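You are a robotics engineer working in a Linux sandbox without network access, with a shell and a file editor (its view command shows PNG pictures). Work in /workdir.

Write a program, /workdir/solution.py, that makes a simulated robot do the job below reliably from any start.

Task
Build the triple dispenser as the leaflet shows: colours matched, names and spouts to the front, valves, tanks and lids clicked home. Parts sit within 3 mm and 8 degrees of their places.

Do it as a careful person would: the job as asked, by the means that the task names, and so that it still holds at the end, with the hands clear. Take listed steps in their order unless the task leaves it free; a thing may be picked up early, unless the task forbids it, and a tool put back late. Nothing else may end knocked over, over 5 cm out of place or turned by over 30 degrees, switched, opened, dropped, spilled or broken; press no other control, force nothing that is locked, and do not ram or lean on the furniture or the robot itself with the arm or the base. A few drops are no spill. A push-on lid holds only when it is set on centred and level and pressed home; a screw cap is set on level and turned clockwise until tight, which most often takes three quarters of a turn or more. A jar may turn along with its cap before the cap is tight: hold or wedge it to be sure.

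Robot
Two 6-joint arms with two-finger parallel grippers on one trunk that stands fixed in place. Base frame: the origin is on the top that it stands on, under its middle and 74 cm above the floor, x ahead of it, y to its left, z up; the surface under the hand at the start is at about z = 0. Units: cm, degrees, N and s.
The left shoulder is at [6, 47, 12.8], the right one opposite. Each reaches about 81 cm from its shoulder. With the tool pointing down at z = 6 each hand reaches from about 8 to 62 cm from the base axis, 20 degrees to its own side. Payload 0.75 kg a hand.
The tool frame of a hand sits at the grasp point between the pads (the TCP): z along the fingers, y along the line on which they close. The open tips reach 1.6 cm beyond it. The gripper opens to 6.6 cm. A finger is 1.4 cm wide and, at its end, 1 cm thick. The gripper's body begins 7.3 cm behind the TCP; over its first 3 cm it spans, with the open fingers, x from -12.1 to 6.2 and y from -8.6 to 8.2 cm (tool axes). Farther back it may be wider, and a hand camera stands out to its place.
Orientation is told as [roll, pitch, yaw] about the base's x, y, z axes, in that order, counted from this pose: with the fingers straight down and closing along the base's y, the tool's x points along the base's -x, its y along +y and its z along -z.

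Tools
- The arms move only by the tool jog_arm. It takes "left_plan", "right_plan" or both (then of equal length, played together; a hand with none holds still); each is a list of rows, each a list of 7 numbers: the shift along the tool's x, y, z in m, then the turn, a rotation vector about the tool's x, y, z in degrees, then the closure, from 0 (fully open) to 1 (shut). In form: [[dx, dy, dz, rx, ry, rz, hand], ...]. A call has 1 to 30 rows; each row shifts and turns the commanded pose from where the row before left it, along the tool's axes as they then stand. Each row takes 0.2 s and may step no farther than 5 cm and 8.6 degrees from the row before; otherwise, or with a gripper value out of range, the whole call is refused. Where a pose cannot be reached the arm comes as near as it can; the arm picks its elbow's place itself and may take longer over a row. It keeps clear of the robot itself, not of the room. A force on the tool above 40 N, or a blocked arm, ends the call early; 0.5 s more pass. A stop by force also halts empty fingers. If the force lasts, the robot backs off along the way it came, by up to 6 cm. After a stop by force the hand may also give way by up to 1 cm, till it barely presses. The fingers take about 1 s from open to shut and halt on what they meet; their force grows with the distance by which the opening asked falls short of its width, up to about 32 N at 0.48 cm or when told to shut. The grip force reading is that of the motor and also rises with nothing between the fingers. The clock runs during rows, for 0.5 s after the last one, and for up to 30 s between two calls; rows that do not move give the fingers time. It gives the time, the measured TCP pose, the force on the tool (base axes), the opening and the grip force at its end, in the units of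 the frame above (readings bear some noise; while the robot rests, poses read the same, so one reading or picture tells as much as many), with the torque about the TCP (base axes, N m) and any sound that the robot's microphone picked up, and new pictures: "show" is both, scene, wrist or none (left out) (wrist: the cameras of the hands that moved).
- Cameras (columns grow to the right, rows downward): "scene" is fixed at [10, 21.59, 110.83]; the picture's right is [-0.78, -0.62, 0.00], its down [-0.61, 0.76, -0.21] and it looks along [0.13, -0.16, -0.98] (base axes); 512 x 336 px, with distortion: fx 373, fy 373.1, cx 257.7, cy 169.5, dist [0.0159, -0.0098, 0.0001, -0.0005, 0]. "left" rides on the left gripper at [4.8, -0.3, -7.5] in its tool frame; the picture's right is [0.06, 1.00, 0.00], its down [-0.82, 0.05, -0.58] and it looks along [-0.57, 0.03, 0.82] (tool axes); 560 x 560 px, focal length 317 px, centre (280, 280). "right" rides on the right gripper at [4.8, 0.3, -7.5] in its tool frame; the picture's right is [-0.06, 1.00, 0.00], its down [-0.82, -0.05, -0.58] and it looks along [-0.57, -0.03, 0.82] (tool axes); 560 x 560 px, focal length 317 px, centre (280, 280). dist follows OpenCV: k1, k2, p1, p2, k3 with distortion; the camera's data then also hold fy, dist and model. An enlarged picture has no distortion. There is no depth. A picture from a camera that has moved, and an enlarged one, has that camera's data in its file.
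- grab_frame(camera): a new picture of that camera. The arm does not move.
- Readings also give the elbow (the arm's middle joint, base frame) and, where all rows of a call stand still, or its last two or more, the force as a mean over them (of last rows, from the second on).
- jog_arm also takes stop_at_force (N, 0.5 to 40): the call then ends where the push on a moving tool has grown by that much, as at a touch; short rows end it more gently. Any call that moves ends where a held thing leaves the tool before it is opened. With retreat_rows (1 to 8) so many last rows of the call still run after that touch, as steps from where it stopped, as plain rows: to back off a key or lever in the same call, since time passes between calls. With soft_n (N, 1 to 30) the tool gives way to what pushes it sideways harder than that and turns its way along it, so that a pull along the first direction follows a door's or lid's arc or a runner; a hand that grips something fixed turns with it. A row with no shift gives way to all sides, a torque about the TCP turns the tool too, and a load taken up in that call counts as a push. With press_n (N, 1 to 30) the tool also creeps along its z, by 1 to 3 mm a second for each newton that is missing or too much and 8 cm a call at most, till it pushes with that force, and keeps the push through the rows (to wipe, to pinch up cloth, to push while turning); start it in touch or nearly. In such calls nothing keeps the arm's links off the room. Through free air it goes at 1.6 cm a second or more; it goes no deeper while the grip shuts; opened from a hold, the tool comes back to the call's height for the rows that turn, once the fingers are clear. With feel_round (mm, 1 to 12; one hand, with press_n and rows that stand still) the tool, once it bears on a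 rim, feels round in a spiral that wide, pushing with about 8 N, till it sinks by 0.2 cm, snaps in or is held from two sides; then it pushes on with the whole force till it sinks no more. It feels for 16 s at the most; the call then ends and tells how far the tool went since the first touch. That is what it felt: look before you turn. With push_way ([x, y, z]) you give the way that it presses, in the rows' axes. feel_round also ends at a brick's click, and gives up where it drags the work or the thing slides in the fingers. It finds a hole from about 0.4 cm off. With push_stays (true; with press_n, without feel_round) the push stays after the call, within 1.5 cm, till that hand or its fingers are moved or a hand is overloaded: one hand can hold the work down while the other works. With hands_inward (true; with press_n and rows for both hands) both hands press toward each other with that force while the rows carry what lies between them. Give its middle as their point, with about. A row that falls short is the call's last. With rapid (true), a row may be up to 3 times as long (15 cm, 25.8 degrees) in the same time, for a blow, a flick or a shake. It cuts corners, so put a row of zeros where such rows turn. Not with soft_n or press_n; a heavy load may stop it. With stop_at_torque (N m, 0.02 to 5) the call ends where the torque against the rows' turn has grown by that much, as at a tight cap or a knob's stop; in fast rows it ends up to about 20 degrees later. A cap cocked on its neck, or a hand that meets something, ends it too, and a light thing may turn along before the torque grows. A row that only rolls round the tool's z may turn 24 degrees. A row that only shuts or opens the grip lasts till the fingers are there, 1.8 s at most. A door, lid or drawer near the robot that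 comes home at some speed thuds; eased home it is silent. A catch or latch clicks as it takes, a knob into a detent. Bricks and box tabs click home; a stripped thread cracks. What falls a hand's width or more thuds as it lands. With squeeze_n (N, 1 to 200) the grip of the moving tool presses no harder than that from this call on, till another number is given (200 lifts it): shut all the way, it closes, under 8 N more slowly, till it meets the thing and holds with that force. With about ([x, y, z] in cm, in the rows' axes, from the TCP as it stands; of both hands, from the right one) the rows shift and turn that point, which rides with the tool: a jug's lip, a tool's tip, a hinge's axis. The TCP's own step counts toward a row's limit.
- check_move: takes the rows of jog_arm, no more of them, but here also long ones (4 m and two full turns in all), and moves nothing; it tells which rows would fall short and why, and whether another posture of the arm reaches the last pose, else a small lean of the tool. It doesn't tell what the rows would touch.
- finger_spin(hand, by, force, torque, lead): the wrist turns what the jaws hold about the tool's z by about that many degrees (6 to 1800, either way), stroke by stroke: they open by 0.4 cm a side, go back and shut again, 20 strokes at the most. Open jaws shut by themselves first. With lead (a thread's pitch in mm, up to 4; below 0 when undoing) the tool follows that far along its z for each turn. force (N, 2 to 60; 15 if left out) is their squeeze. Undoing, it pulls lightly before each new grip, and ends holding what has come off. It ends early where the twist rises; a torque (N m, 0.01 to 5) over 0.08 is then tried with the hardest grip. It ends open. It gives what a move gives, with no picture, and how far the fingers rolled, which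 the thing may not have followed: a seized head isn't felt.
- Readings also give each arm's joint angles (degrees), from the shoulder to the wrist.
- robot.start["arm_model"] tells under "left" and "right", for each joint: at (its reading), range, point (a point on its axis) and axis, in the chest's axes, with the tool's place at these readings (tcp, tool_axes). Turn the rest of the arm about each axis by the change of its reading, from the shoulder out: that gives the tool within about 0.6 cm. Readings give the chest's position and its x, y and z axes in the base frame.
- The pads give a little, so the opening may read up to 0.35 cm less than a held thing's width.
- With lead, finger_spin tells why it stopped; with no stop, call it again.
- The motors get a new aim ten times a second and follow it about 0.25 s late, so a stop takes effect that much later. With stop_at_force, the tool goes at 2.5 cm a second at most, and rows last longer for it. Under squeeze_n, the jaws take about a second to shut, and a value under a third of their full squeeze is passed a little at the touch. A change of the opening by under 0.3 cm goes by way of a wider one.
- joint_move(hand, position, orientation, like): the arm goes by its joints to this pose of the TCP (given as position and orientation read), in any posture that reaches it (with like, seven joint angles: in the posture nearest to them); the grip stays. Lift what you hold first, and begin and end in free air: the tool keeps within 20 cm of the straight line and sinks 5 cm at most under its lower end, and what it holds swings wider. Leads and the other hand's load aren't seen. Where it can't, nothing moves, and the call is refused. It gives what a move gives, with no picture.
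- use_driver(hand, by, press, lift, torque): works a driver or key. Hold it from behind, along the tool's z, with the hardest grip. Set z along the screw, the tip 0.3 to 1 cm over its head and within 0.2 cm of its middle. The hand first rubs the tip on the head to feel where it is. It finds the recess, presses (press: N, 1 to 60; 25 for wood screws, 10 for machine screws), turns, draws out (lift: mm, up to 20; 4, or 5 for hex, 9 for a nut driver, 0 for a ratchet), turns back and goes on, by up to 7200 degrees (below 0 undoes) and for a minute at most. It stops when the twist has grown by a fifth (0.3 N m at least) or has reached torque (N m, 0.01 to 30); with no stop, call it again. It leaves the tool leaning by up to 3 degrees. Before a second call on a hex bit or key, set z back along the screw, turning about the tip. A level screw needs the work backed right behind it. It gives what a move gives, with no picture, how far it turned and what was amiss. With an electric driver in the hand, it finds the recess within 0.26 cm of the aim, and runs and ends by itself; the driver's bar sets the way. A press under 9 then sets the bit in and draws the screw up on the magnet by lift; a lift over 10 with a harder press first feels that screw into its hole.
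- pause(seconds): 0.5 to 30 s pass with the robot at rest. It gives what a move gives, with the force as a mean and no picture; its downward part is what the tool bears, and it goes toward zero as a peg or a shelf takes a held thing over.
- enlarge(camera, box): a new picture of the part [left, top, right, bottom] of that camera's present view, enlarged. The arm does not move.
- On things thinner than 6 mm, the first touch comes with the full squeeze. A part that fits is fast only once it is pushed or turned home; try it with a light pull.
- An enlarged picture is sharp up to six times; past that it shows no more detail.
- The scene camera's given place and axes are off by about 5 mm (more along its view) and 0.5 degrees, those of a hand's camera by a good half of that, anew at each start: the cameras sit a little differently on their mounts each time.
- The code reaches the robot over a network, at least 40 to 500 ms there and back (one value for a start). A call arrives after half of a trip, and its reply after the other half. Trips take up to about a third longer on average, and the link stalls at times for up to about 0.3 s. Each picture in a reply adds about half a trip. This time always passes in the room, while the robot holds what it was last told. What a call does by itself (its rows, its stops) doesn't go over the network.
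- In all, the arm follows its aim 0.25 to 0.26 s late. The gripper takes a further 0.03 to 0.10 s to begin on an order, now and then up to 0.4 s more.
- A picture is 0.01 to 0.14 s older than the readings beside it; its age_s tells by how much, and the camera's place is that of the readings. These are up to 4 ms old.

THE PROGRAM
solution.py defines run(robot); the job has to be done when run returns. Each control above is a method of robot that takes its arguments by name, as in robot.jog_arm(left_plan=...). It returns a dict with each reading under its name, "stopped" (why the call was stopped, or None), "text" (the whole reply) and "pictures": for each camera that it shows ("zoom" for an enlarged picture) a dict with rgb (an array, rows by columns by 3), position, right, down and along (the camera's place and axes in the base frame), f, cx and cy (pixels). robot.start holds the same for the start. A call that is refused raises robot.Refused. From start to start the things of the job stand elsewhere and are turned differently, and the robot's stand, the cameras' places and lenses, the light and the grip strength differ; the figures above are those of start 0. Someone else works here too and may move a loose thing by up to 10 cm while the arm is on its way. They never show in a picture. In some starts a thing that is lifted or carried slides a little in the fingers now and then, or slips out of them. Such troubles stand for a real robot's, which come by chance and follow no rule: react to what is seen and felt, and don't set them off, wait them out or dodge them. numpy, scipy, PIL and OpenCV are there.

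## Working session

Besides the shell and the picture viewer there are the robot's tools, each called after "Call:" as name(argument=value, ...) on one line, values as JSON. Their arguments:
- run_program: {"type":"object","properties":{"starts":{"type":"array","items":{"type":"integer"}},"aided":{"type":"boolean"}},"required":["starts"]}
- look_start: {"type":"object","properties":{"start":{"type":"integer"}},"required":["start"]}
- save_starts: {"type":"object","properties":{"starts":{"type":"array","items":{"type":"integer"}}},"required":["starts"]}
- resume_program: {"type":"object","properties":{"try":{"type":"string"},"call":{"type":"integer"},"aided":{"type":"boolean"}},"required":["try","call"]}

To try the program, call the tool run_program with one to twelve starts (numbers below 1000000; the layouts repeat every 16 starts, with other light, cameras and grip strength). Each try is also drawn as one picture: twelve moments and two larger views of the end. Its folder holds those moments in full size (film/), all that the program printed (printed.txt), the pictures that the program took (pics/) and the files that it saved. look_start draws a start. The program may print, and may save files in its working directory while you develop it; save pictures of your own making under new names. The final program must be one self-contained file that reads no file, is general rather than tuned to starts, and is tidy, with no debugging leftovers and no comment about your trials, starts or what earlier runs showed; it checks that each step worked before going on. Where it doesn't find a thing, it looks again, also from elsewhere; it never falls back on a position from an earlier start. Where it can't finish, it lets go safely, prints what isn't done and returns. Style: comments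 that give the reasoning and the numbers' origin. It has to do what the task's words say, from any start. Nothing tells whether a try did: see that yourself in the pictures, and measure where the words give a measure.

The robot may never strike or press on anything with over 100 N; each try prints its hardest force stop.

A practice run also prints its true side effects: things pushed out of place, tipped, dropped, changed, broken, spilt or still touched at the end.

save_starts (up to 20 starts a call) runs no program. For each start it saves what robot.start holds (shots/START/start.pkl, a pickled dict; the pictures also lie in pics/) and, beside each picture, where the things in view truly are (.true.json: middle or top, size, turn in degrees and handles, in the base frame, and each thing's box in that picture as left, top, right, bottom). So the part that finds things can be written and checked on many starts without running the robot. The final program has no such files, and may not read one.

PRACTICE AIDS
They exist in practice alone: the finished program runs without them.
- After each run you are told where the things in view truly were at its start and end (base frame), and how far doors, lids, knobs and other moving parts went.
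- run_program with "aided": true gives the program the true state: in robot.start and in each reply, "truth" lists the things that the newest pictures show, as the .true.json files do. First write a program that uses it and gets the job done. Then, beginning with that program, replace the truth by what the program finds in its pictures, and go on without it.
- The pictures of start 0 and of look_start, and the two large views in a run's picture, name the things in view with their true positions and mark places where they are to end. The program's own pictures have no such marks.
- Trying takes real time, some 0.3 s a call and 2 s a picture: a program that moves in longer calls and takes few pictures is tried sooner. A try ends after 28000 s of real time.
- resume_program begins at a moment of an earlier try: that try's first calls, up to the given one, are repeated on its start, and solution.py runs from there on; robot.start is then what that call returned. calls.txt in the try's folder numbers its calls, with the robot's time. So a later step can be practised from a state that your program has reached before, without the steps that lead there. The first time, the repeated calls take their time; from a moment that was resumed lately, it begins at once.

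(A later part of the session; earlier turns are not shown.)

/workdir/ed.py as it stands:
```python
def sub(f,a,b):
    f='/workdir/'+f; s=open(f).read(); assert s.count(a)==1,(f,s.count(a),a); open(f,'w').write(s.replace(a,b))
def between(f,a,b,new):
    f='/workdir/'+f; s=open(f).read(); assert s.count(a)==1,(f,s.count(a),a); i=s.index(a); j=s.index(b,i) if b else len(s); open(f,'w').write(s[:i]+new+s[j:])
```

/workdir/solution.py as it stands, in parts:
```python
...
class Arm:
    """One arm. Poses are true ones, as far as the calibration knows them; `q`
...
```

```bash
cd /workdir
sed -n '183,193p' runs/020_start5/detail.txt | cut -c1-130; cat > dev/x.py <<'E'
import numpy as np
def run(robot):
    z0=robot.start['left_position'][2]
    def go(rows,tag,**k):
        r=robot.jog_arm(left_plan=[[0,0,d/100,0,0,0,g] for d,g in rows],**k)
        print(tag,'z %.2f'%(r['left_position'][2]-z0),np.round(r['left_position'][:2],2),r.get('left_mean force') or r['left_contact_force'],r['left_grip_width'],r.get('heard') or '',(r['stopped'] or '')[:60]); return r
    S=[(0,1)]*2
    go([(.2,1)]+S,'down'); go([(.2,1)]+S,'down')
    go([(0,0.1)]*3,'open')
    go([(0,1)]*3,'shut')
    for k in range(3): go([(.2,1)]+S,'down')
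    for k in range(8): go([(-.3,1)]+S,'up')
    for k in range(9): go([(.3,1)]+S,'down')
    for k in range(9): go([(-.3,1)]+S,'up')
E
cp dev/x.py solution.py
```

```text
    c172 [ 0.02 -0.07  0.52  0.24 -0.28  0.12] F [ 0.40 -0.80  1.70] step [ 0.00  0.33  0.28 -0.26 -0.64]
  lower [0.20 0.40] from [ 0.02 -0.07  0.52  0.24 -0.28  0.12] drag 1.9
    c173 [ 0.04 -0.03  0.28  0.23 -0.27  0.01] F [ 1.10 -0.00  3.70] step [ 0.00  0.27  0.27  0.00 -0.54]
    c174 [ 0.04 -0.02  0.12  0.33 -0.27  0.01] F [1.00 0.10 1.90] step [-0.00  0.07  0.07  0.00 -0.14]
  lower [-0.50  0.20] from [ 0.04 -0.02  0.12  0.33 -0.27  0.01] drag 1.9
    c175 [ 0.08 -0.02  0.02  0.23 -0.28  0.11] F [0.20 0.30 3.00] step [ 0.00  0.17  0.16  0.00 -0.33]
   HEARD snap c176
    c176 [ 0.08 -0.01 -0.07  0.23 -0.28  0.10] F [0.30 2.30 5.30] step [ 0.00  0.17  0.16  0.00 -0.33]
    c177 [ 0.08  0.01 -0.09  0.23 -0.28  0.10] F [0.60 1.60 8.40] step [ 0.00 -0.18 -0.17 -0.00  0.35]
  blocked
  press 20
```

Call:
resume_program(try="020_start5", call=351, aided=true)

```text
start 5: the program ran to its end; ended at 627 s after 33 calls; force stops 0; side effects: triple tank soap is still touched; picture: runs/021_start5/film.png
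truly, at the start (base frame, cm): name plate middle [14.1, -26.2, 1.2], turned -143.0 degrees; rubber seal middle [17.3, 15.7, 0.5], turned -140.0 degrees; strainer middle [17.5, -2.9, 1.5], turned -115.0 degrees; name plate middle [45.7, -29.6, 1.2], turned -103.0 degrees; rubber seal middle [50.7, 24.9, 0.5], turned -133.0 degrees; strainer middle [51.9, -5.5, 1.5], turned 165.0 degrees; name plate middle [54.3, -13.4, 1.2], turned 102.0 degrees; rubber seal middle [19.4, 24.3, 0.5], turned 120.0 degrees; strainer middle [60.3, -12.2, 1.5], turned -9.0 degrees; dosing valve middle [19.7, 40.0, 2.6], turned -124.0 degrees; dispenser tank middle [45.4, 39.7, 4.0], turned -64.0 degrees; tank lid middle [29.3, -22.6, 1.2], turned 87.0 degrees; dosing valve middle [30.4, 30.7, 2.6], turned -94.0 degrees; dispenser tank middle [51.0, 51.0, 4.0], turned -111.0 degrees; tank lid middle [32.2, -13.1, 1.2], turned -77.0 degrees; dosing valve middle [32.5, 44.5, 2.6], turned 21.0 degrees
truly, at the end (base frame, cm): name plate middle [27.3, 18.5, 1.8], turned -90.0 degrees; strainer middle [17.5, -2.9, 1.5], turned -115.0 degrees; name plate middle [27.3, 10.0, 1.8], turned -90.0 degrees; rubber seal middle [36.5, 10.0, 6.9], turned -115.0 degrees; strainer middle [51.9, -5.5, 1.5], turned 165.0 degrees; name plate middle [27.3, 1.5, 1.8], turned -90.0 degrees; rubber seal middle [36.5, 1.5, 6.9], turned 120.0 degrees; strainer middle [60.3, -12.2, 1.5], turned -9.0 degrees; dosing valve middle [34.9, 18.8, 6.3], turned -90.0 degrees; dispenser tank middle [36.3, 18.7, 11.3], turned -84.0 degrees; tank lid middle [29.3, -22.6, 1.2], turned 87.0 degrees; dosing valve middle [35.2, 10.0, 5.4], turned -90.0 degrees; dispenser tank middle [51.0, 51.0, 4.0], turned -111.0 degrees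; tank lid middle [32.2, -13.1, 1.2], turned -77.0 degrees; dosing valve middle [35.2, 1.5, 5.4], turned -90.0 degrees; dispenser tank middle [51.1, 32.0, 4.0], turned -96.0 degrees
down z -0.07 [36.36 18.14] [0.08, 0.49, 3.6] 4.71  
down z -0.20 [36.37 18.17] [-0.65, 0.42, 9.48] 4.71 snap 
open z -0.43 [36.37 18.16] [-0.66, 0.29, 3.17] 5.92  
shut z -0.55 [36.36 18.19] [-0.55, 0.66, 2.71] 4.73  
down z -0.55 [36.36 18.19] [0.41, 0.4, 9.13] 4.73  
down z -0.57 [36.38 18.17] [0.24, -0.62, 12.68] 4.73 pop 
down z -0.58 [36.43 18.1 ] [1.43, -0.94, 16.68] 4.73  
up z -0.57 [36.43 18.1 ] [-0.45, 0.4, 10.0] 4.73  
up z -0.56 [36.42 18.12] [0.54, -0.81, 4.41] 4.73  
up z -0.56 [36.29 18.23] [-1.89, 0.79, -1.58] 4.73  
up z -0.51 [36.25 18.27] [-2.33, 1.52, -3.78] 4.73  
up z -0.30 [36.23 18.28] [-1.93, 1.32, -3.55] 4.73  
up z -0.10 [36.16 18.32] [-2.49, 2.48, -2.8] 4.73  
up z 0.09 [36.16 18.37] [-3.14, 2.87, -3.18] 4.73  
up z 0.26 [36.13 18.35] [-2.56, 2.48, -3.45] 4.73  
down z 0.28 [36.19 18.29] [0.35, -0.13, -0.62] 4.73  
down z 0.26 [36.32 18.18] [1.42, -1.25, 0.6] 4.73  
down z 0.16 [36.34 18.15] [1.71, -1.05, 1.01] 4.73  
down z -0.02 [36.34 18.16] [1.17, -1.08, 1.21] 4.73  
down z -0.15 [36.33 18.16] [0.44, -0.75, 7.1] 4.73  
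down z -0.46 [36.32 18.16] [0.49, -0.11, 2.2] 4.73  
down z -0.58 [36.36 18.14] [0.76, -0.62, 7.58] 4.73  
down z -0.57 [36.43 18.08] [0.73, -0.21, 15.46] 4.73  
down z -0.58 [36.46 18.05] [-0.45, 0.36, 18.87] 4.73  
up z -0.57 [36.46 18.05] [0.02, 0.23, 14.56] 4.73  
up z -0.56 [36.45 18.06] [-0.52, 0.59, 7.5] 4.73  
up z -0.56 [36.32 18.17] [-1.22, 1.1, 1.74] 4.73  
up z -0.54 [36.26 18.25] [-2.9, 2.02, -3.18] 4.73  
up z -0.41 [36.26 18.24] [-2.53, 2.14, -3.15] 4.73  
up z -0.17 [36.24 18.27] [-2.42, 2.32, -2.88] 4.73  
up z -0.04 [36.14 18.35] [-2.82, 2.87, -2.89] 4.73  
up z 0.10 [36.15 18.36] [-3.26, 2.98, -3.17] 4.73  
up z 0.32 [36.13 18.36] [-2.85, 2.55, -3.62] 4.73
```

```bash
cd /workdir && cat > dev/x.py <<'E'
import numpy as np
def run(robot):
    p0=np.array(robot.start['left_position'])
    def go(rows,tag,still=2,**k):
        rows=rows+[(0,0,0,rows[-1][3])]*still
        r=robot.jog_arm(left_plan=[[x/100,y/100,d/100,0,0,0,g] for x,y,d,g in rows],**k)
        print(tag,np.round(r['left_position']-p0,2),np.round(r.get('left_mean force') or r['left_contact_force']),r['left_grip_width'],r.get('heard') or '',(r['stopped'] or '')[:60]); return r
    go([(0,0,-.3,1)],'ease')
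    go([(0,0,0,0)],'open',6)
    go([(0,0,0,1)],'shut')
    go([(0,0,.5,1)],'down')
    for x,y in ((.2,0),(-.4,0),(.2,.2),(0,-.4),(0,.2)): go([(x,y,0,1)],'wiggle')
    go([(0,0,1,1)],'down'); go([(0,0,-1.2,1)],'ease')
    go([(0,0,0,0)],'open')
    go([(0,0,-2.5,0)]*2,'up'); go([(0,0,0,.47)],'narrow')
    for k in range(7): go([(0,0,.7 if k<3 else .35,.47)],'down')
    go([(0,0,-2.5,.47)],'up')
E
cp dev/x.py solution.py
```

```text
(no output)
```

Call:
resume_program(try="020_start5", call=360, aided=true)

```text
start 5: the program ran to its end; ended at 627 s after 22 calls; force stops 0; side effects: none; picture: runs/022_start5/film.png
truly, at the start (base frame, cm): name plate middle [14.1, -26.2, 1.2], turned -143.0 degrees; rubber seal middle [17.3, 15.7, 0.5], turned -140.0 degrees; strainer middle [17.5, -2.9, 1.5], turned -115.0 degrees; name plate middle [45.7, -29.6, 1.2], turned -103.0 degrees; rubber seal middle [50.7, 24.9, 0.5], turned -133.0 degrees; strainer middle [51.9, -5.5, 1.5], turned 165.0 degrees; name plate middle [54.3, -13.4, 1.2], turned 102.0 degrees; rubber seal middle [19.4, 24.3, 0.5], turned 120.0 degrees; strainer middle [60.3, -12.2, 1.5], turned -9.0 degrees; dosing valve middle [19.7, 40.0, 2.6], turned -124.0 degrees; dispenser tank middle [45.4, 39.7, 4.0], turned -64.0 degrees; tank lid middle [29.3, -22.6, 1.2], turned 87.0 degrees; dosing valve middle [30.4, 30.7, 2.6], turned -94.0 degrees; dispenser tank middle [51.0, 51.0, 4.0], turned -111.0 degrees; tank lid middle [32.2, -13.1, 1.2], turned -77.0 degrees; dosing valve middle [32.5, 44.5, 2.6], turned 21.0 degrees
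truly, at the end (base frame, cm): name plate middle [27.3, 18.5, 1.8], turned -90.0 degrees; strainer middle [17.5, -2.9, 1.5], turned -115.0 degrees; name plate middle [27.3, 10.0, 1.8], turned -90.0 degrees; rubber seal middle [36.5, 10.0, 6.9], turned -115.0 degrees; strainer middle [51.9, -5.5, 1.5], turned 165.0 degrees; name plate middle [27.3, 1.5, 1.8], turned -90.0 degrees; rubber seal middle [36.5, 1.5, 6.9], turned 120.0 degrees; strainer middle [60.3, -12.2, 1.5], turned -9.0 degrees; dosing valve middle [35.2, 18.5, 5.4], turned -90.0 degrees; dispenser tank middle [36.5, 18.5, 10.4], turned -84.0 degrees; tank lid middle [29.3, -22.6, 1.2], turned 87.0 degrees; dosing valve middle [35.2, 10.0, 5.4], turned -90.0 degrees; dispenser tank middle [51.0, 51.0, 4.0], turned -111.0 degrees; tank lid middle [32.2, -13.1, 1.2], turned -77.0 degrees; dosing valve middle [35.2, 1.5, 5.4], turned -90.0 degrees; dispenser tank middle [51.1, 32.0, 4.0], turned -96.0 degrees
ease [-0.02  0.02  0.01] [-1.  1.  2.] 4.71  
open [-0.1   0.1  -0.01] [-2.  2.  0.] 6.58  
shut [-0.1   0.11 -0.02] [-1.  1.  3.] 4.7  
down [-0.04  0.04 -0.01] [-0.  1. 12.] 4.7  
wiggle [-0.03  0.03 -0.01] [ 2. -2. 16.] 4.7  
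wiggle [-0.03  0.03 -0.01] [-4.  4.  8.] 4.7  
wiggle [-0.01  0.03 -0.01] [-1. -1. 10.] 4.7  
wiggle [-0.02  0.02 -0.01] [-1.  2. 10.] 4.7  
wiggle [-0.02  0.01 -0.01] [-1.  2. 10.] 4.7  
down [ 0.11 -0.11 -0.03] [-2.  1. 23.] 4.7  
ease [-0.09  0.07 -0.05] [-2.  2.  4.] 4.7  
open [-0.1   0.08 -0.23] [-2.  2.  0.] 6.61  
up [-0.2   0.2   3.08] [-0.  0. -2.] 6.61  
narrow [-0.13  0.22  3.32] [-1.  0. -3.] 3.51  
down [0.   0.13 3.14] [ 4. -4.  2.] 3.51  
down [0.04 0.03 2.9 ] [ 4. -3.  7.] 3.51  
down [0.05 0.02 2.89] [ 2. -1. 13.] 3.51  
down [0.05 0.02 2.88] [ 3. -1. 16.] 3.51  
down [0.08 0.   2.88] [ 1. -1. 19.] 3.51  
down [ 0.09 -0.01  2.86] [ 1. -0. 21.] 3.51  
down [ 0.14 -0.04  2.86] [-0.  1. 26.] 3.51  
up [-0.21  0.28  3.42] [-4.  4. -2.] 3.51
```

```bash
cd /workdir && sed -n '851,941p' runs/020_start5/detail.txt | grep -v "fit \|held" | grep -B1 -A1 "press\|blocked\|TROUBLE\|TEXT" | cut -c1-120 | head -60
```

```text
    c674 [-0.06 -0.11  0.52 -0.71  0.11  0.19] F [2.90 4.20 0.10] step [ 0.00  0.05 -0.64 -0.00  0.59]
  blocked
  press 12
    c675 [-0.18 -0.26  0.51 -1.06  0.31  0.17] F [-0.80 -1.30 -2.30] step [-0.00  0.33  0.26 -0.00  0.19]
--
    c678 [-0.24 -0.32  0.78 -1.19  0.49  0.15] F [-4.10 -5.80 -4.40] step [ 0.03 -0.96 -0.57  0.06 -0.17]
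  pressed False
  approach (3.0,) from [-0.11  0.11  5.25  0.96 -0.27  0.20]
--
    c694 [-0.04 -0.12  1.52  0.71 -0.73  0.10] F [-2.20 -3.80 -4.10] step [-0.00  0.23 -2.55  0.00  2.32]
  blocked
  press 12
    c695 [ 0.03 -0.25  1.54  0.40 -0.89  0.01] F [-1.40 -2.70 -3.00] step [-0.00  0.33  0.26  0.00  0.19]
--
    c698 [-0.05 -0.37  1.74  0.14 -0.74  0.07] F [-1.90 -3.00 -2.80] step [ 0.00 -0.95 -0.70 -0.21  0.02]
  pressed False
  approach (3.0,) from [-0.15  0.19  5.18  0.47  0.01  0.30]
--
    c709 [ 0.11 -0.05  0.81 -1.28  0.44 -0.13] F [2.90 5.80 0.20] step [-0.00  0.14 -0.85  0.00  0.71]
  blocked
  press 12
    c710 [ 0.09 -0.10  0.79 -1.31  0.57 -0.21] F [ 1.30  3.10 -0.70] step [0.00 0.33 0.25 0.00 0.15]
--
    c713 [-0.02 -0.21  0.79 -1.65  0.77 -0.33] F [-1.00 -0.50 -2.80] step [ 0.02 -1.07 -0.57 -0.03 -0.13]
  pressed False
  approach (0.9,) from [ 1.11  0.65  6.14  2.52 -3.41  0.62]
--
    c720 [-0.28  0.03  4.17  0.70  0.16  0.00] F [ 3.90  3.10 34.30] step [ 0.00  1.04  0.29 -0.35 -0.37]
   TEXT c721 clock: 1160.5 | left_position: [27.05, 46.87, 23.32] | left_orientation: [-1.3, -2.0, 3.5] | left_contact_f
  approach (0.9,) from [ 0.31  0.10  4.30  1.09 -1.16 -0.08]
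--
    c732 [ 0.16  0.16  2.43  0.72 -0.69  0.07] F [ 3.30  1.70 12.70] step [-0.00 -1.13 -0.79 -0.08  1.92]
  blocked
TROUBLE the right hand does not reach that far
```

```bash
cd /workdir && cat > dev/xl.py <<'E'
import numpy as np
class X:
    def __init__(s,robot,side='left'): s.r=robot; s.side=side; s.p0=np.array(robot.start[side+'_position']); s.heard=''
    def go(s,rows,tag,still=2,quiet=False,**k):
        rows=rows+[(0,0,0,rows[-1][3])]*still; d=s.side
        r=s.r.jog_arm(**{d+'_plan':[[x/100,y/100,z/100,0,0,0,g] for x,y,z,g in rows]},**k); s.heard=r.get('heard') or ''; s.last=r
        if not quiet or s.heard: print(tag,np.round(r[d+'_position']-s.p0,2),np.round(r.get(d+'_mean force') or r[d+'_contact_force'],1),np.round(r[d+'_wrist_torque'],2),s.heard,(r['stopped'] or '')[:60])
        return r
E
cat dev/xl.py - > solution.py <<'E'
def run(robot):
    x=X(robot); go=x.go
    go([(0,0,.2,1)],'down'); go([(0,0,.2,1)],'down')
    go([(0,0,0,0)],'open'); go([(0,0,0,1)],'shut')
    for k in range(14):
        go([(0,.06,0,1)],'side')
        if 'pop' in x.heard: break
    n=k+1
    go([(0,-.06*n,0,1)],'back'); go([(0,0,.6,1)],'press')
    for k in range(8):
        go([(0,.15,0,1)],'side')
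        if 'pop' in x.heard: break
    go([(0,-.15*(k+1),0,1)],'back'); go([(0,0,.3,1)],'press'); go([(0,0,-.6,1)],'ease')
E
```

```text
(no output)
```

Call:
resume_program(try="020_start5", call=351, aided=true)

```text
start 5: the program ran to its end; ended at 613 s after 22 calls; force stops 0; side effects: triple tank soap is still touched; picture: runs/023_start5/film.png
truly, at the start (base frame, cm): name plate middle [14.1, -26.2, 1.2], turned -143.0 degrees; rubber seal middle [17.3, 15.7, 0.5], turned -140.0 degrees; strainer middle [17.5, -2.9, 1.5], turned -115.0 degrees; name plate middle [45.7, -29.6, 1.2], turned -103.0 degrees; rubber seal middle [50.7, 24.9, 0.5], turned -133.0 degrees; strainer middle [51.9, -5.5, 1.5], turned 165.0 degrees; name plate middle [54.3, -13.4, 1.2], turned 102.0 degrees; rubber seal middle [19.4, 24.3, 0.5], turned 120.0 degrees; strainer middle [60.3, -12.2, 1.5], turned -9.0 degrees; dosing valve middle [19.7, 40.0, 2.6], turned -124.0 degrees; dispenser tank middle [45.4, 39.7, 4.0], turned -64.0 degrees; tank lid middle [29.3, -22.6, 1.2], turned 87.0 degrees; dosing valve middle [30.4, 30.7, 2.6], turned -94.0 degrees; dispenser tank middle [51.0, 51.0, 4.0], turned -111.0 degrees; tank lid middle [32.2, -13.1, 1.2], turned -77.0 degrees; dosing valve middle [32.5, 44.5, 2.6], turned 21.0 degrees
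truly, at the end (base frame, cm): name plate middle [27.3, 18.5, 1.8], turned -90.0 degrees; strainer middle [17.5, -2.9, 1.5], turned -115.0 degrees; name plate middle [27.3, 10.0, 1.8], turned -90.0 degrees; rubber seal middle [36.5, 10.0, 6.9], turned -115.0 degrees; strainer middle [51.9, -5.5, 1.5], turned 165.0 degrees; name plate middle [27.3, 1.5, 1.8], turned -90.0 degrees; rubber seal middle [36.5, 1.5, 6.9], turned 120.0 degrees; strainer middle [60.3, -12.2, 1.5], turned -9.0 degrees; dosing valve middle [35.2, 18.5, 5.4], turned -90.0 degrees; dispenser tank middle [36.6, 18.5, 10.4], turned -84.0 degrees; tank lid middle [29.3, -22.6, 1.2], turned 87.0 degrees; dosing valve middle [35.2, 10.0, 5.4], turned -90.0 degrees; dispenser tank middle [51.0, 51.0, 4.0], turned -111.0 degrees; tank lid middle [32.2, -13.1, 1.2], turned -77.0 degrees; dosing valve middle [35.2, 1.5, 5.4], turned -90.0 degrees; dispenser tank middle [51.1, 32.0, 4.0], turned -96.0 degrees
down [ 0.04 -0.03 -0.07] [0.1 0.5 3.6] [ 0.15  0.18 -0.02]  
down [ 0.05  0.   -0.2 ] [-0.6  0.4  9.5] [ 0.29  0.24 -0.01] snap 
open [ 0.05 -0.01 -0.43] [-0.7  0.3  3.6] [-0.1  -0.06  0.04]  
shut [ 0.03  0.03 -0.6 ] [-0.5  0.6  2.8] [0.05 0.02 0.02]  
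side [ 0.03  0.03 -0.6 ] [-0.4  0.5  4.8] [0.04 0.08 0.  ]  
side [ 0.03  0.03 -0.6 ] [-0.8  0.1  4.8] [0.06 0.   0.02]  
side [ 0.03  0.03 -0.6 ] [-0.8 -0.1  4.8] [ 0.05  0.01 -0.01]  
side [ 0.03  0.03 -0.6 ] [ 1.4 -2.3  6.7] [0.07 0.01 0.03]  
side [ 0.07  0.08 -0.6 ] [ 0.2 -2.4  5.9] [0.03 0.02 0.01] pop 
back [ 0.07  0.08 -0.61] [-0.4 -0.4  4.6] [ 0.04  0.01 -0.02]  
press [ 0.11  0.   -0.63] [ 0.6 -0.4 15.4] [0.3  0.23 0.03]  
side [ 0.12 -0.01 -0.63] [-0.3 -0.9 16.6] [0.26 0.25 0.07]  
side [ 0.12 -0.01 -0.63] [-0.6 -1.2 16.3] [0.23 0.26 0.06]  
side [ 0.13  0.   -0.63] [-0.5 -2.9 16.2] [0.27 0.19 0.07]  
side [ 0.14  0.02 -0.63] [-0.7 -3.6 16.1] [0.25 0.21 0.08]  
side [ 0.15  0.04 -0.63] [-1.2 -3.6 15.8] [0.22 0.2  0.05]  
side [ 0.15  0.07 -0.62] [-1.8 -3.6 15.8] [0.23 0.19 0.08]  
side [ 0.17  0.11 -0.62] [-3.1 -4.3 15.6] [0.22 0.19 0.07]  
side [ 0.21  0.12 -0.61] [-3.7 -4.  15.9] [0.2  0.19 0.1 ]  
back [ 0.11  0.03 -0.62] [0.1 0.1 9.7] [ 0.1   0.04 -0.02]  
press [ 0.12  0.02 -0.63] [-1.5  1.7 14.5] [ 0.29  0.26 -0.02]  
ease [ 0.12  0.02 -0.62] [-1.5  1.2  8.1] [-0.14 -0.14  0.  ]
```

```bash
cd /workdir; ls; wc -l src/*.py dev/*.py
```

```text
an1.pkl
an1.py
an1.txt
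an2.py
an3.py
an4.py
an5.py
ba.pkl
ba.py
ba2.pkl
ba2.py
base0.pkl
build.py
cal.pkl
cal_base.py
cal_fing.py
cal_fing2.py
capv.py
chk.py
dbg.py
detail.txt
dev
ed.py
hv.pkl
hv.py
hv2.py
montage.py
pics
plan_test.py
rect.py
runs
shots
solution.py
src
start0
t.py
t1.py
v
    82 src/10_geom.py
   138 src/20_models.py
   226 src/30_vision.py
   303 src/40_arm.py
   246 src/50_eye.py
   220 src/60_plan.py
   194 src/70_scene.py
   208 src/80_job.py
   194 src/90_build.py
     9 src/99_run.py
    18 dev/basecap.py
    26 dev/dlib.py
    26 dev/e1.py
    41 dev/e10.py
    20 dev/e11.py
    17 dev/e12.py
    31 dev/e2.py
    18 dev/e3.py
    29 dev/e4.py
    17 dev/e5.py
    51 dev/e6.py
    28 dev/e7.py
    40 dev/e8.py
    18 dev/e9.py
    90 dev/full.py
    19 dev/kin.py
    86 dev/vcore.py
    17 dev/x.py
     8 dev/xl.py
    46 dev/xlib.py
  2466 total
```

```bash
cd /workdir; cat src/10_geom.py src/20_models.py
```

```text
import collections
import functools
import itertools

import cv2
import numpy as np
from scipy.optimize import lsq_linear
from scipy.spatial import ConvexHull
from scipy.spatial.transform import Rotation

# ---------------------------------------------------------------------------
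# Geometry. Lengths are in cm, angles in degrees, poses are 4 x 4 matrices.
# A twist is a small change of pose: three shifts and a rotation vector.
# ---------------------------------------------------------------------------

norm = np.linalg.norm


def rot(vector):
    return cv2.Rodrigues(np.radians(np.asarray(vector, float)))[0]


def rotvec(pose):
    return Rotation.from_matrix(pose[:3, :3]).as_rotvec(degrees=True)


def frame(position=(0, 0, 0), rotation=np.eye(3)):
    pose = np.eye(4)
    pose[:3, :3], pose[:3, 3] = rotation, position
    return pose


def shift(x=0.0, y=0.0, z=0.0):
    return frame((x, y, z))


def turn(x=0.0, y=0.0, z=0.0):
    return frame(rotation=rot((x, y, z)))


def inv(pose):
    return frame(-pose[:3, :3].T @ pose[:3, 3], pose[:3, :3].T)


def apply(pose, points):
    return np.asarray(points, float) @ pose[:3, :3].T + pose[:3, 3]


def twist(x):
    return frame(x[:3], rot(x[3:]))


def untwist(pose):
    return np.r_[pose[:3, 3], rotvec(pose)]


def adjoint(pose):
    """Carries a twist given in the axes of `pose` into the axes of its parent."""
    R, p = pose[:3, :3], pose[:3, 3]
    return np.block([[R, np.radians(np.cross(p, R.T).T)], [np.zeros((3, 3)), R]])


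def spread(*sigmas):
    return np.diag(np.square(sigmas, dtype=float))


def wrap(angle):
    return (angle + 180.0) % 360.0 - 180.0


def heading(pose):
    return np.degrees(np.arctan2(pose[1, 0], pose[0, 0]))


def angle_between(a, b):
    return np.degrees(np.arctan2(norm(np.cross(a, b)), np.dot(a, b)))


def swing(a, b):
    """The smallest rotation that takes the direction a to the direction b."""
    axis = np.cross(a, b)
    return rot(axis / (norm(axis) + 1e-12) * angle_between(a, b))


# ---------------------------------------------------------------------------
# Shapes. Every thing is a list of convex solids, so that its outline in a
# picture is the hull of the projected corners.
# ---------------------------------------------------------------------------

class Solid:
    """A convex solid. `colour` names what sets its outline off from the
    background (None: it only hides other things). A `hole` is an opening in a
    face of that colour."""

    def __init__(self, corners, colour=None, hole=False):
        self.corners, self.colour, self.hole = np.asarray(corners, float), colour, hole
        self.planes = np.unique(np.round(ConvexHull(self.corners).equations, 5), axis=0)


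def box(xs, ys, zs, radius=0.0):
    """The corners of a box between these bounds, its edges rounded by `radius`."""
    bounds = np.array([xs, ys, zs], float)
    middle, half = bounds.mean(1), np.ptp(bounds, axis=1) / 2
    signs = np.array(list(itertools.product((-1, 1), repeat=3)))
    ways = np.r_[np.eye(3), (1 - np.eye(3)) / 2 ** 0.5] if radius else np.zeros((1, 3))
    return np.concatenate([middle + signs * (half - radius + radius * way) for way in ways])


def lathe(*rings, n=40):
    """The corners of a round body with these (radius, height) rings."""
    a = np.arange(n) * 2 * np.pi / n
    return np.concatenate([np.c_[r * np.cos(a), r * np.sin(a), np.full(n, z)] for r, z in rings])


def both(half):
    return -half, half


# The dispenser's own axes start on the table under the middle valve socket,
# with x to its back and y to its left. Its sizes come from close pictures.
COLOURS = ("blue", "green", "orange")
PITCH = 8.5        # from column to column
FLOOR = 0.6        # height of the floor of a name plate's slot
DECK = 2.8         # height of the floor of a valve's socket
SLOT_X = -9.2      # the row of slots lies this far before the sockets
SLOT_RIM, SOCKET_RIM = 0.8, 0.6      # the rims' heights


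def socket(x, y, z, inner, height, colour):
    """A rim round an opening of these half sizes: 0.3 thick, with a chamfer of 0.12 inside."""
    a, b = inner
    section = (0, 0), (0, height - 0.12), (0.12, height), (0.3, height), (0.3, 0)
    bars = [[(s * (a + out), end, up) for out, up in section for end in both(b + 0.3)] for s in (-1, 1)]
    bars += [[(end, s * (b + out), up) for out, up in section for end in both(a + 0.3)] for s in (-1, 1)]
    return [Solid(np.add(bar, (x, y, z)), colour) for bar in bars]


def base_solids(columns):
    solids = [Solid(box(both(2.9), both(12.5), (0, DECK - 0.02))), Solid(box((-10.8, 2.9), both(12.5), (0, FLOOR - 0.02)))]
    for colour, y in columns.items():
        solids += socket(0, y, DECK, (2.35, 2.35), SOCKET_RIM, colour)
        solids += socket(SLOT_X, y, FLOOR, (0.75, 2.75), SLOT_RIM, colour)
    return solids


# A part's axes start in the middle of its underside, its front towards -x.
@functools.cache
def part_solids(kind, colour):
    if kind == "plate":
        return [Solid(box(both(0.7), both(2.7), (0, 2.4), 0.15), colour)]
    if kind == "valve":
        return [Solid(box(both(2.3), both(2.3), (0, 3.6), 0.2), colour),
                Solid(lathe((0.7, 3.6), (0.7, 5.08), (0.58, 5.2), n=20), "white"),
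                Solid(box((-2.9, -2.3), both(1.5), (2.0, 3.3))),
                Solid(box((-4.9, -2.3), both(0.35), (0.5, 1.9)))]
    if kind == "seal":
        return [Solid(lathe((1.3, 0), (1.3, 0.9)), "black")]
    if kind == "tank":
        return [Solid(lathe((2.4, 0), (2.4, 8.0)), colour)]
    if kind == "strainer":
        return [Solid(lathe((2.35, 2.89), (2.24, 3.0)), "white"),
                Solid(lathe((1.89, 3.0), (1.89, 3.01)), "white", hole=True),
                Solid(lathe((2.34, 1.8), (2.34, 2.87))),
                Solid(lathe((1.85, 0), (2.1, 0.8), (2.1, 1.8)))]
    return [Solid(lathe((2.7, 0), (2.7, 2.25), (2.55, 2.4)), colour)]


def finger_solids(opening, margin=0.0):
    """Both fingers in the tool's axes, each a wedge with a bulge at its root.
    A section is (half width, inner face, outer face, z); the wedge's last
    3 cm are exact enough to tell where a hand camera sits."""
    wedge = [(0.515, 0.12, 0.315, 2.06), (1.34, 0.25, 1.5, -1.5)]
    shank = [(1.34, 0.25, 1.5, -1.5), (2.2, 0.35, 2.5, -4.3), (2.1, 0.6, 2.9, -7.0)]
    bulge = [(2.1, 0.3, 2.1, -3.0), (3.0, 0.4, 2.7, -3.9), (3.1, 0.4, 3.0, -4.7), (2.6, 0.5, 3.0, -5.6)]
    solids = []
    for sections, colour in ((wedge, "black"), (shank, None), (bulge, None)):
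        corners = np.array([(s * (x + margin), opening / 2 + y, z + margin)
                            for x, inner, outer, z in sections
                            for y in (inner - margin, outer + margin) for s in (-1, 1)])
        solids += [Solid(corners * (1, side, 1), colour) for side in (-1, 1)]
    return solids


def leaflet_solids():
    """An A3 sheet folded like a tent, with its axes in the middle of its lower edge."""
    return [Solid([(x, y, z) for x, z in ((0, 0), (15.2, 26.3), (16, 0)) for y in both(21)])]


def robot_solids():
    """The camera pole and the arms' feet."""
    solids = [Solid(lathe((6, 0), (6, 4), (3.5, 8), (3.5, 50), n=12))]
    for y in both(47):
        solids += [Solid(lathe(*rings, n=12) + (6, y, 0)) for rings in (((11.5, 0), (11.5, 1.5)), ((8, 0), (7, 18)))]
    return solids


class Thing:
    """A part or a piece of the surroundings, and where it is."""

    def __init__(self, kind, colour, pose, solids=None):
        self.kind, self.colour, self.pose = kind, colour, pose
        self.solids = solids or part_solids(kind, colour)
        self.corners = np.concatenate([solid.corners for solid in self.solids])
        self.front_known = kind not in ("plate", "valve")
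        self.evidence = 0.0                       # how surely it was seen
        self.failures = collections.Counter()     # of each (hand, tilt) that it was taken with
        self.relays = 0

    def __str__(self):
        return f"{self.colour} {self.kind}" if self.colour in COLOURS else self.kind

    def middle(self):
        corners = self.solids[0].corners
        return apply(self.pose, (corners.min(0) + corners.max(0)) / 2)

    def shift_to(self, pose):
        """Takes on a better pose, upright and with its front the way that it was known."""
        step = {"plate": 180, "valve": 90}.get(self.kind)
        change = (heading(pose) - heading(self.pose) + step / 2) % step - step / 2 if step else 0
        self.pose = shift(*pose[:3, 3]) @ turn(z=heading(self.pose) + change)
```

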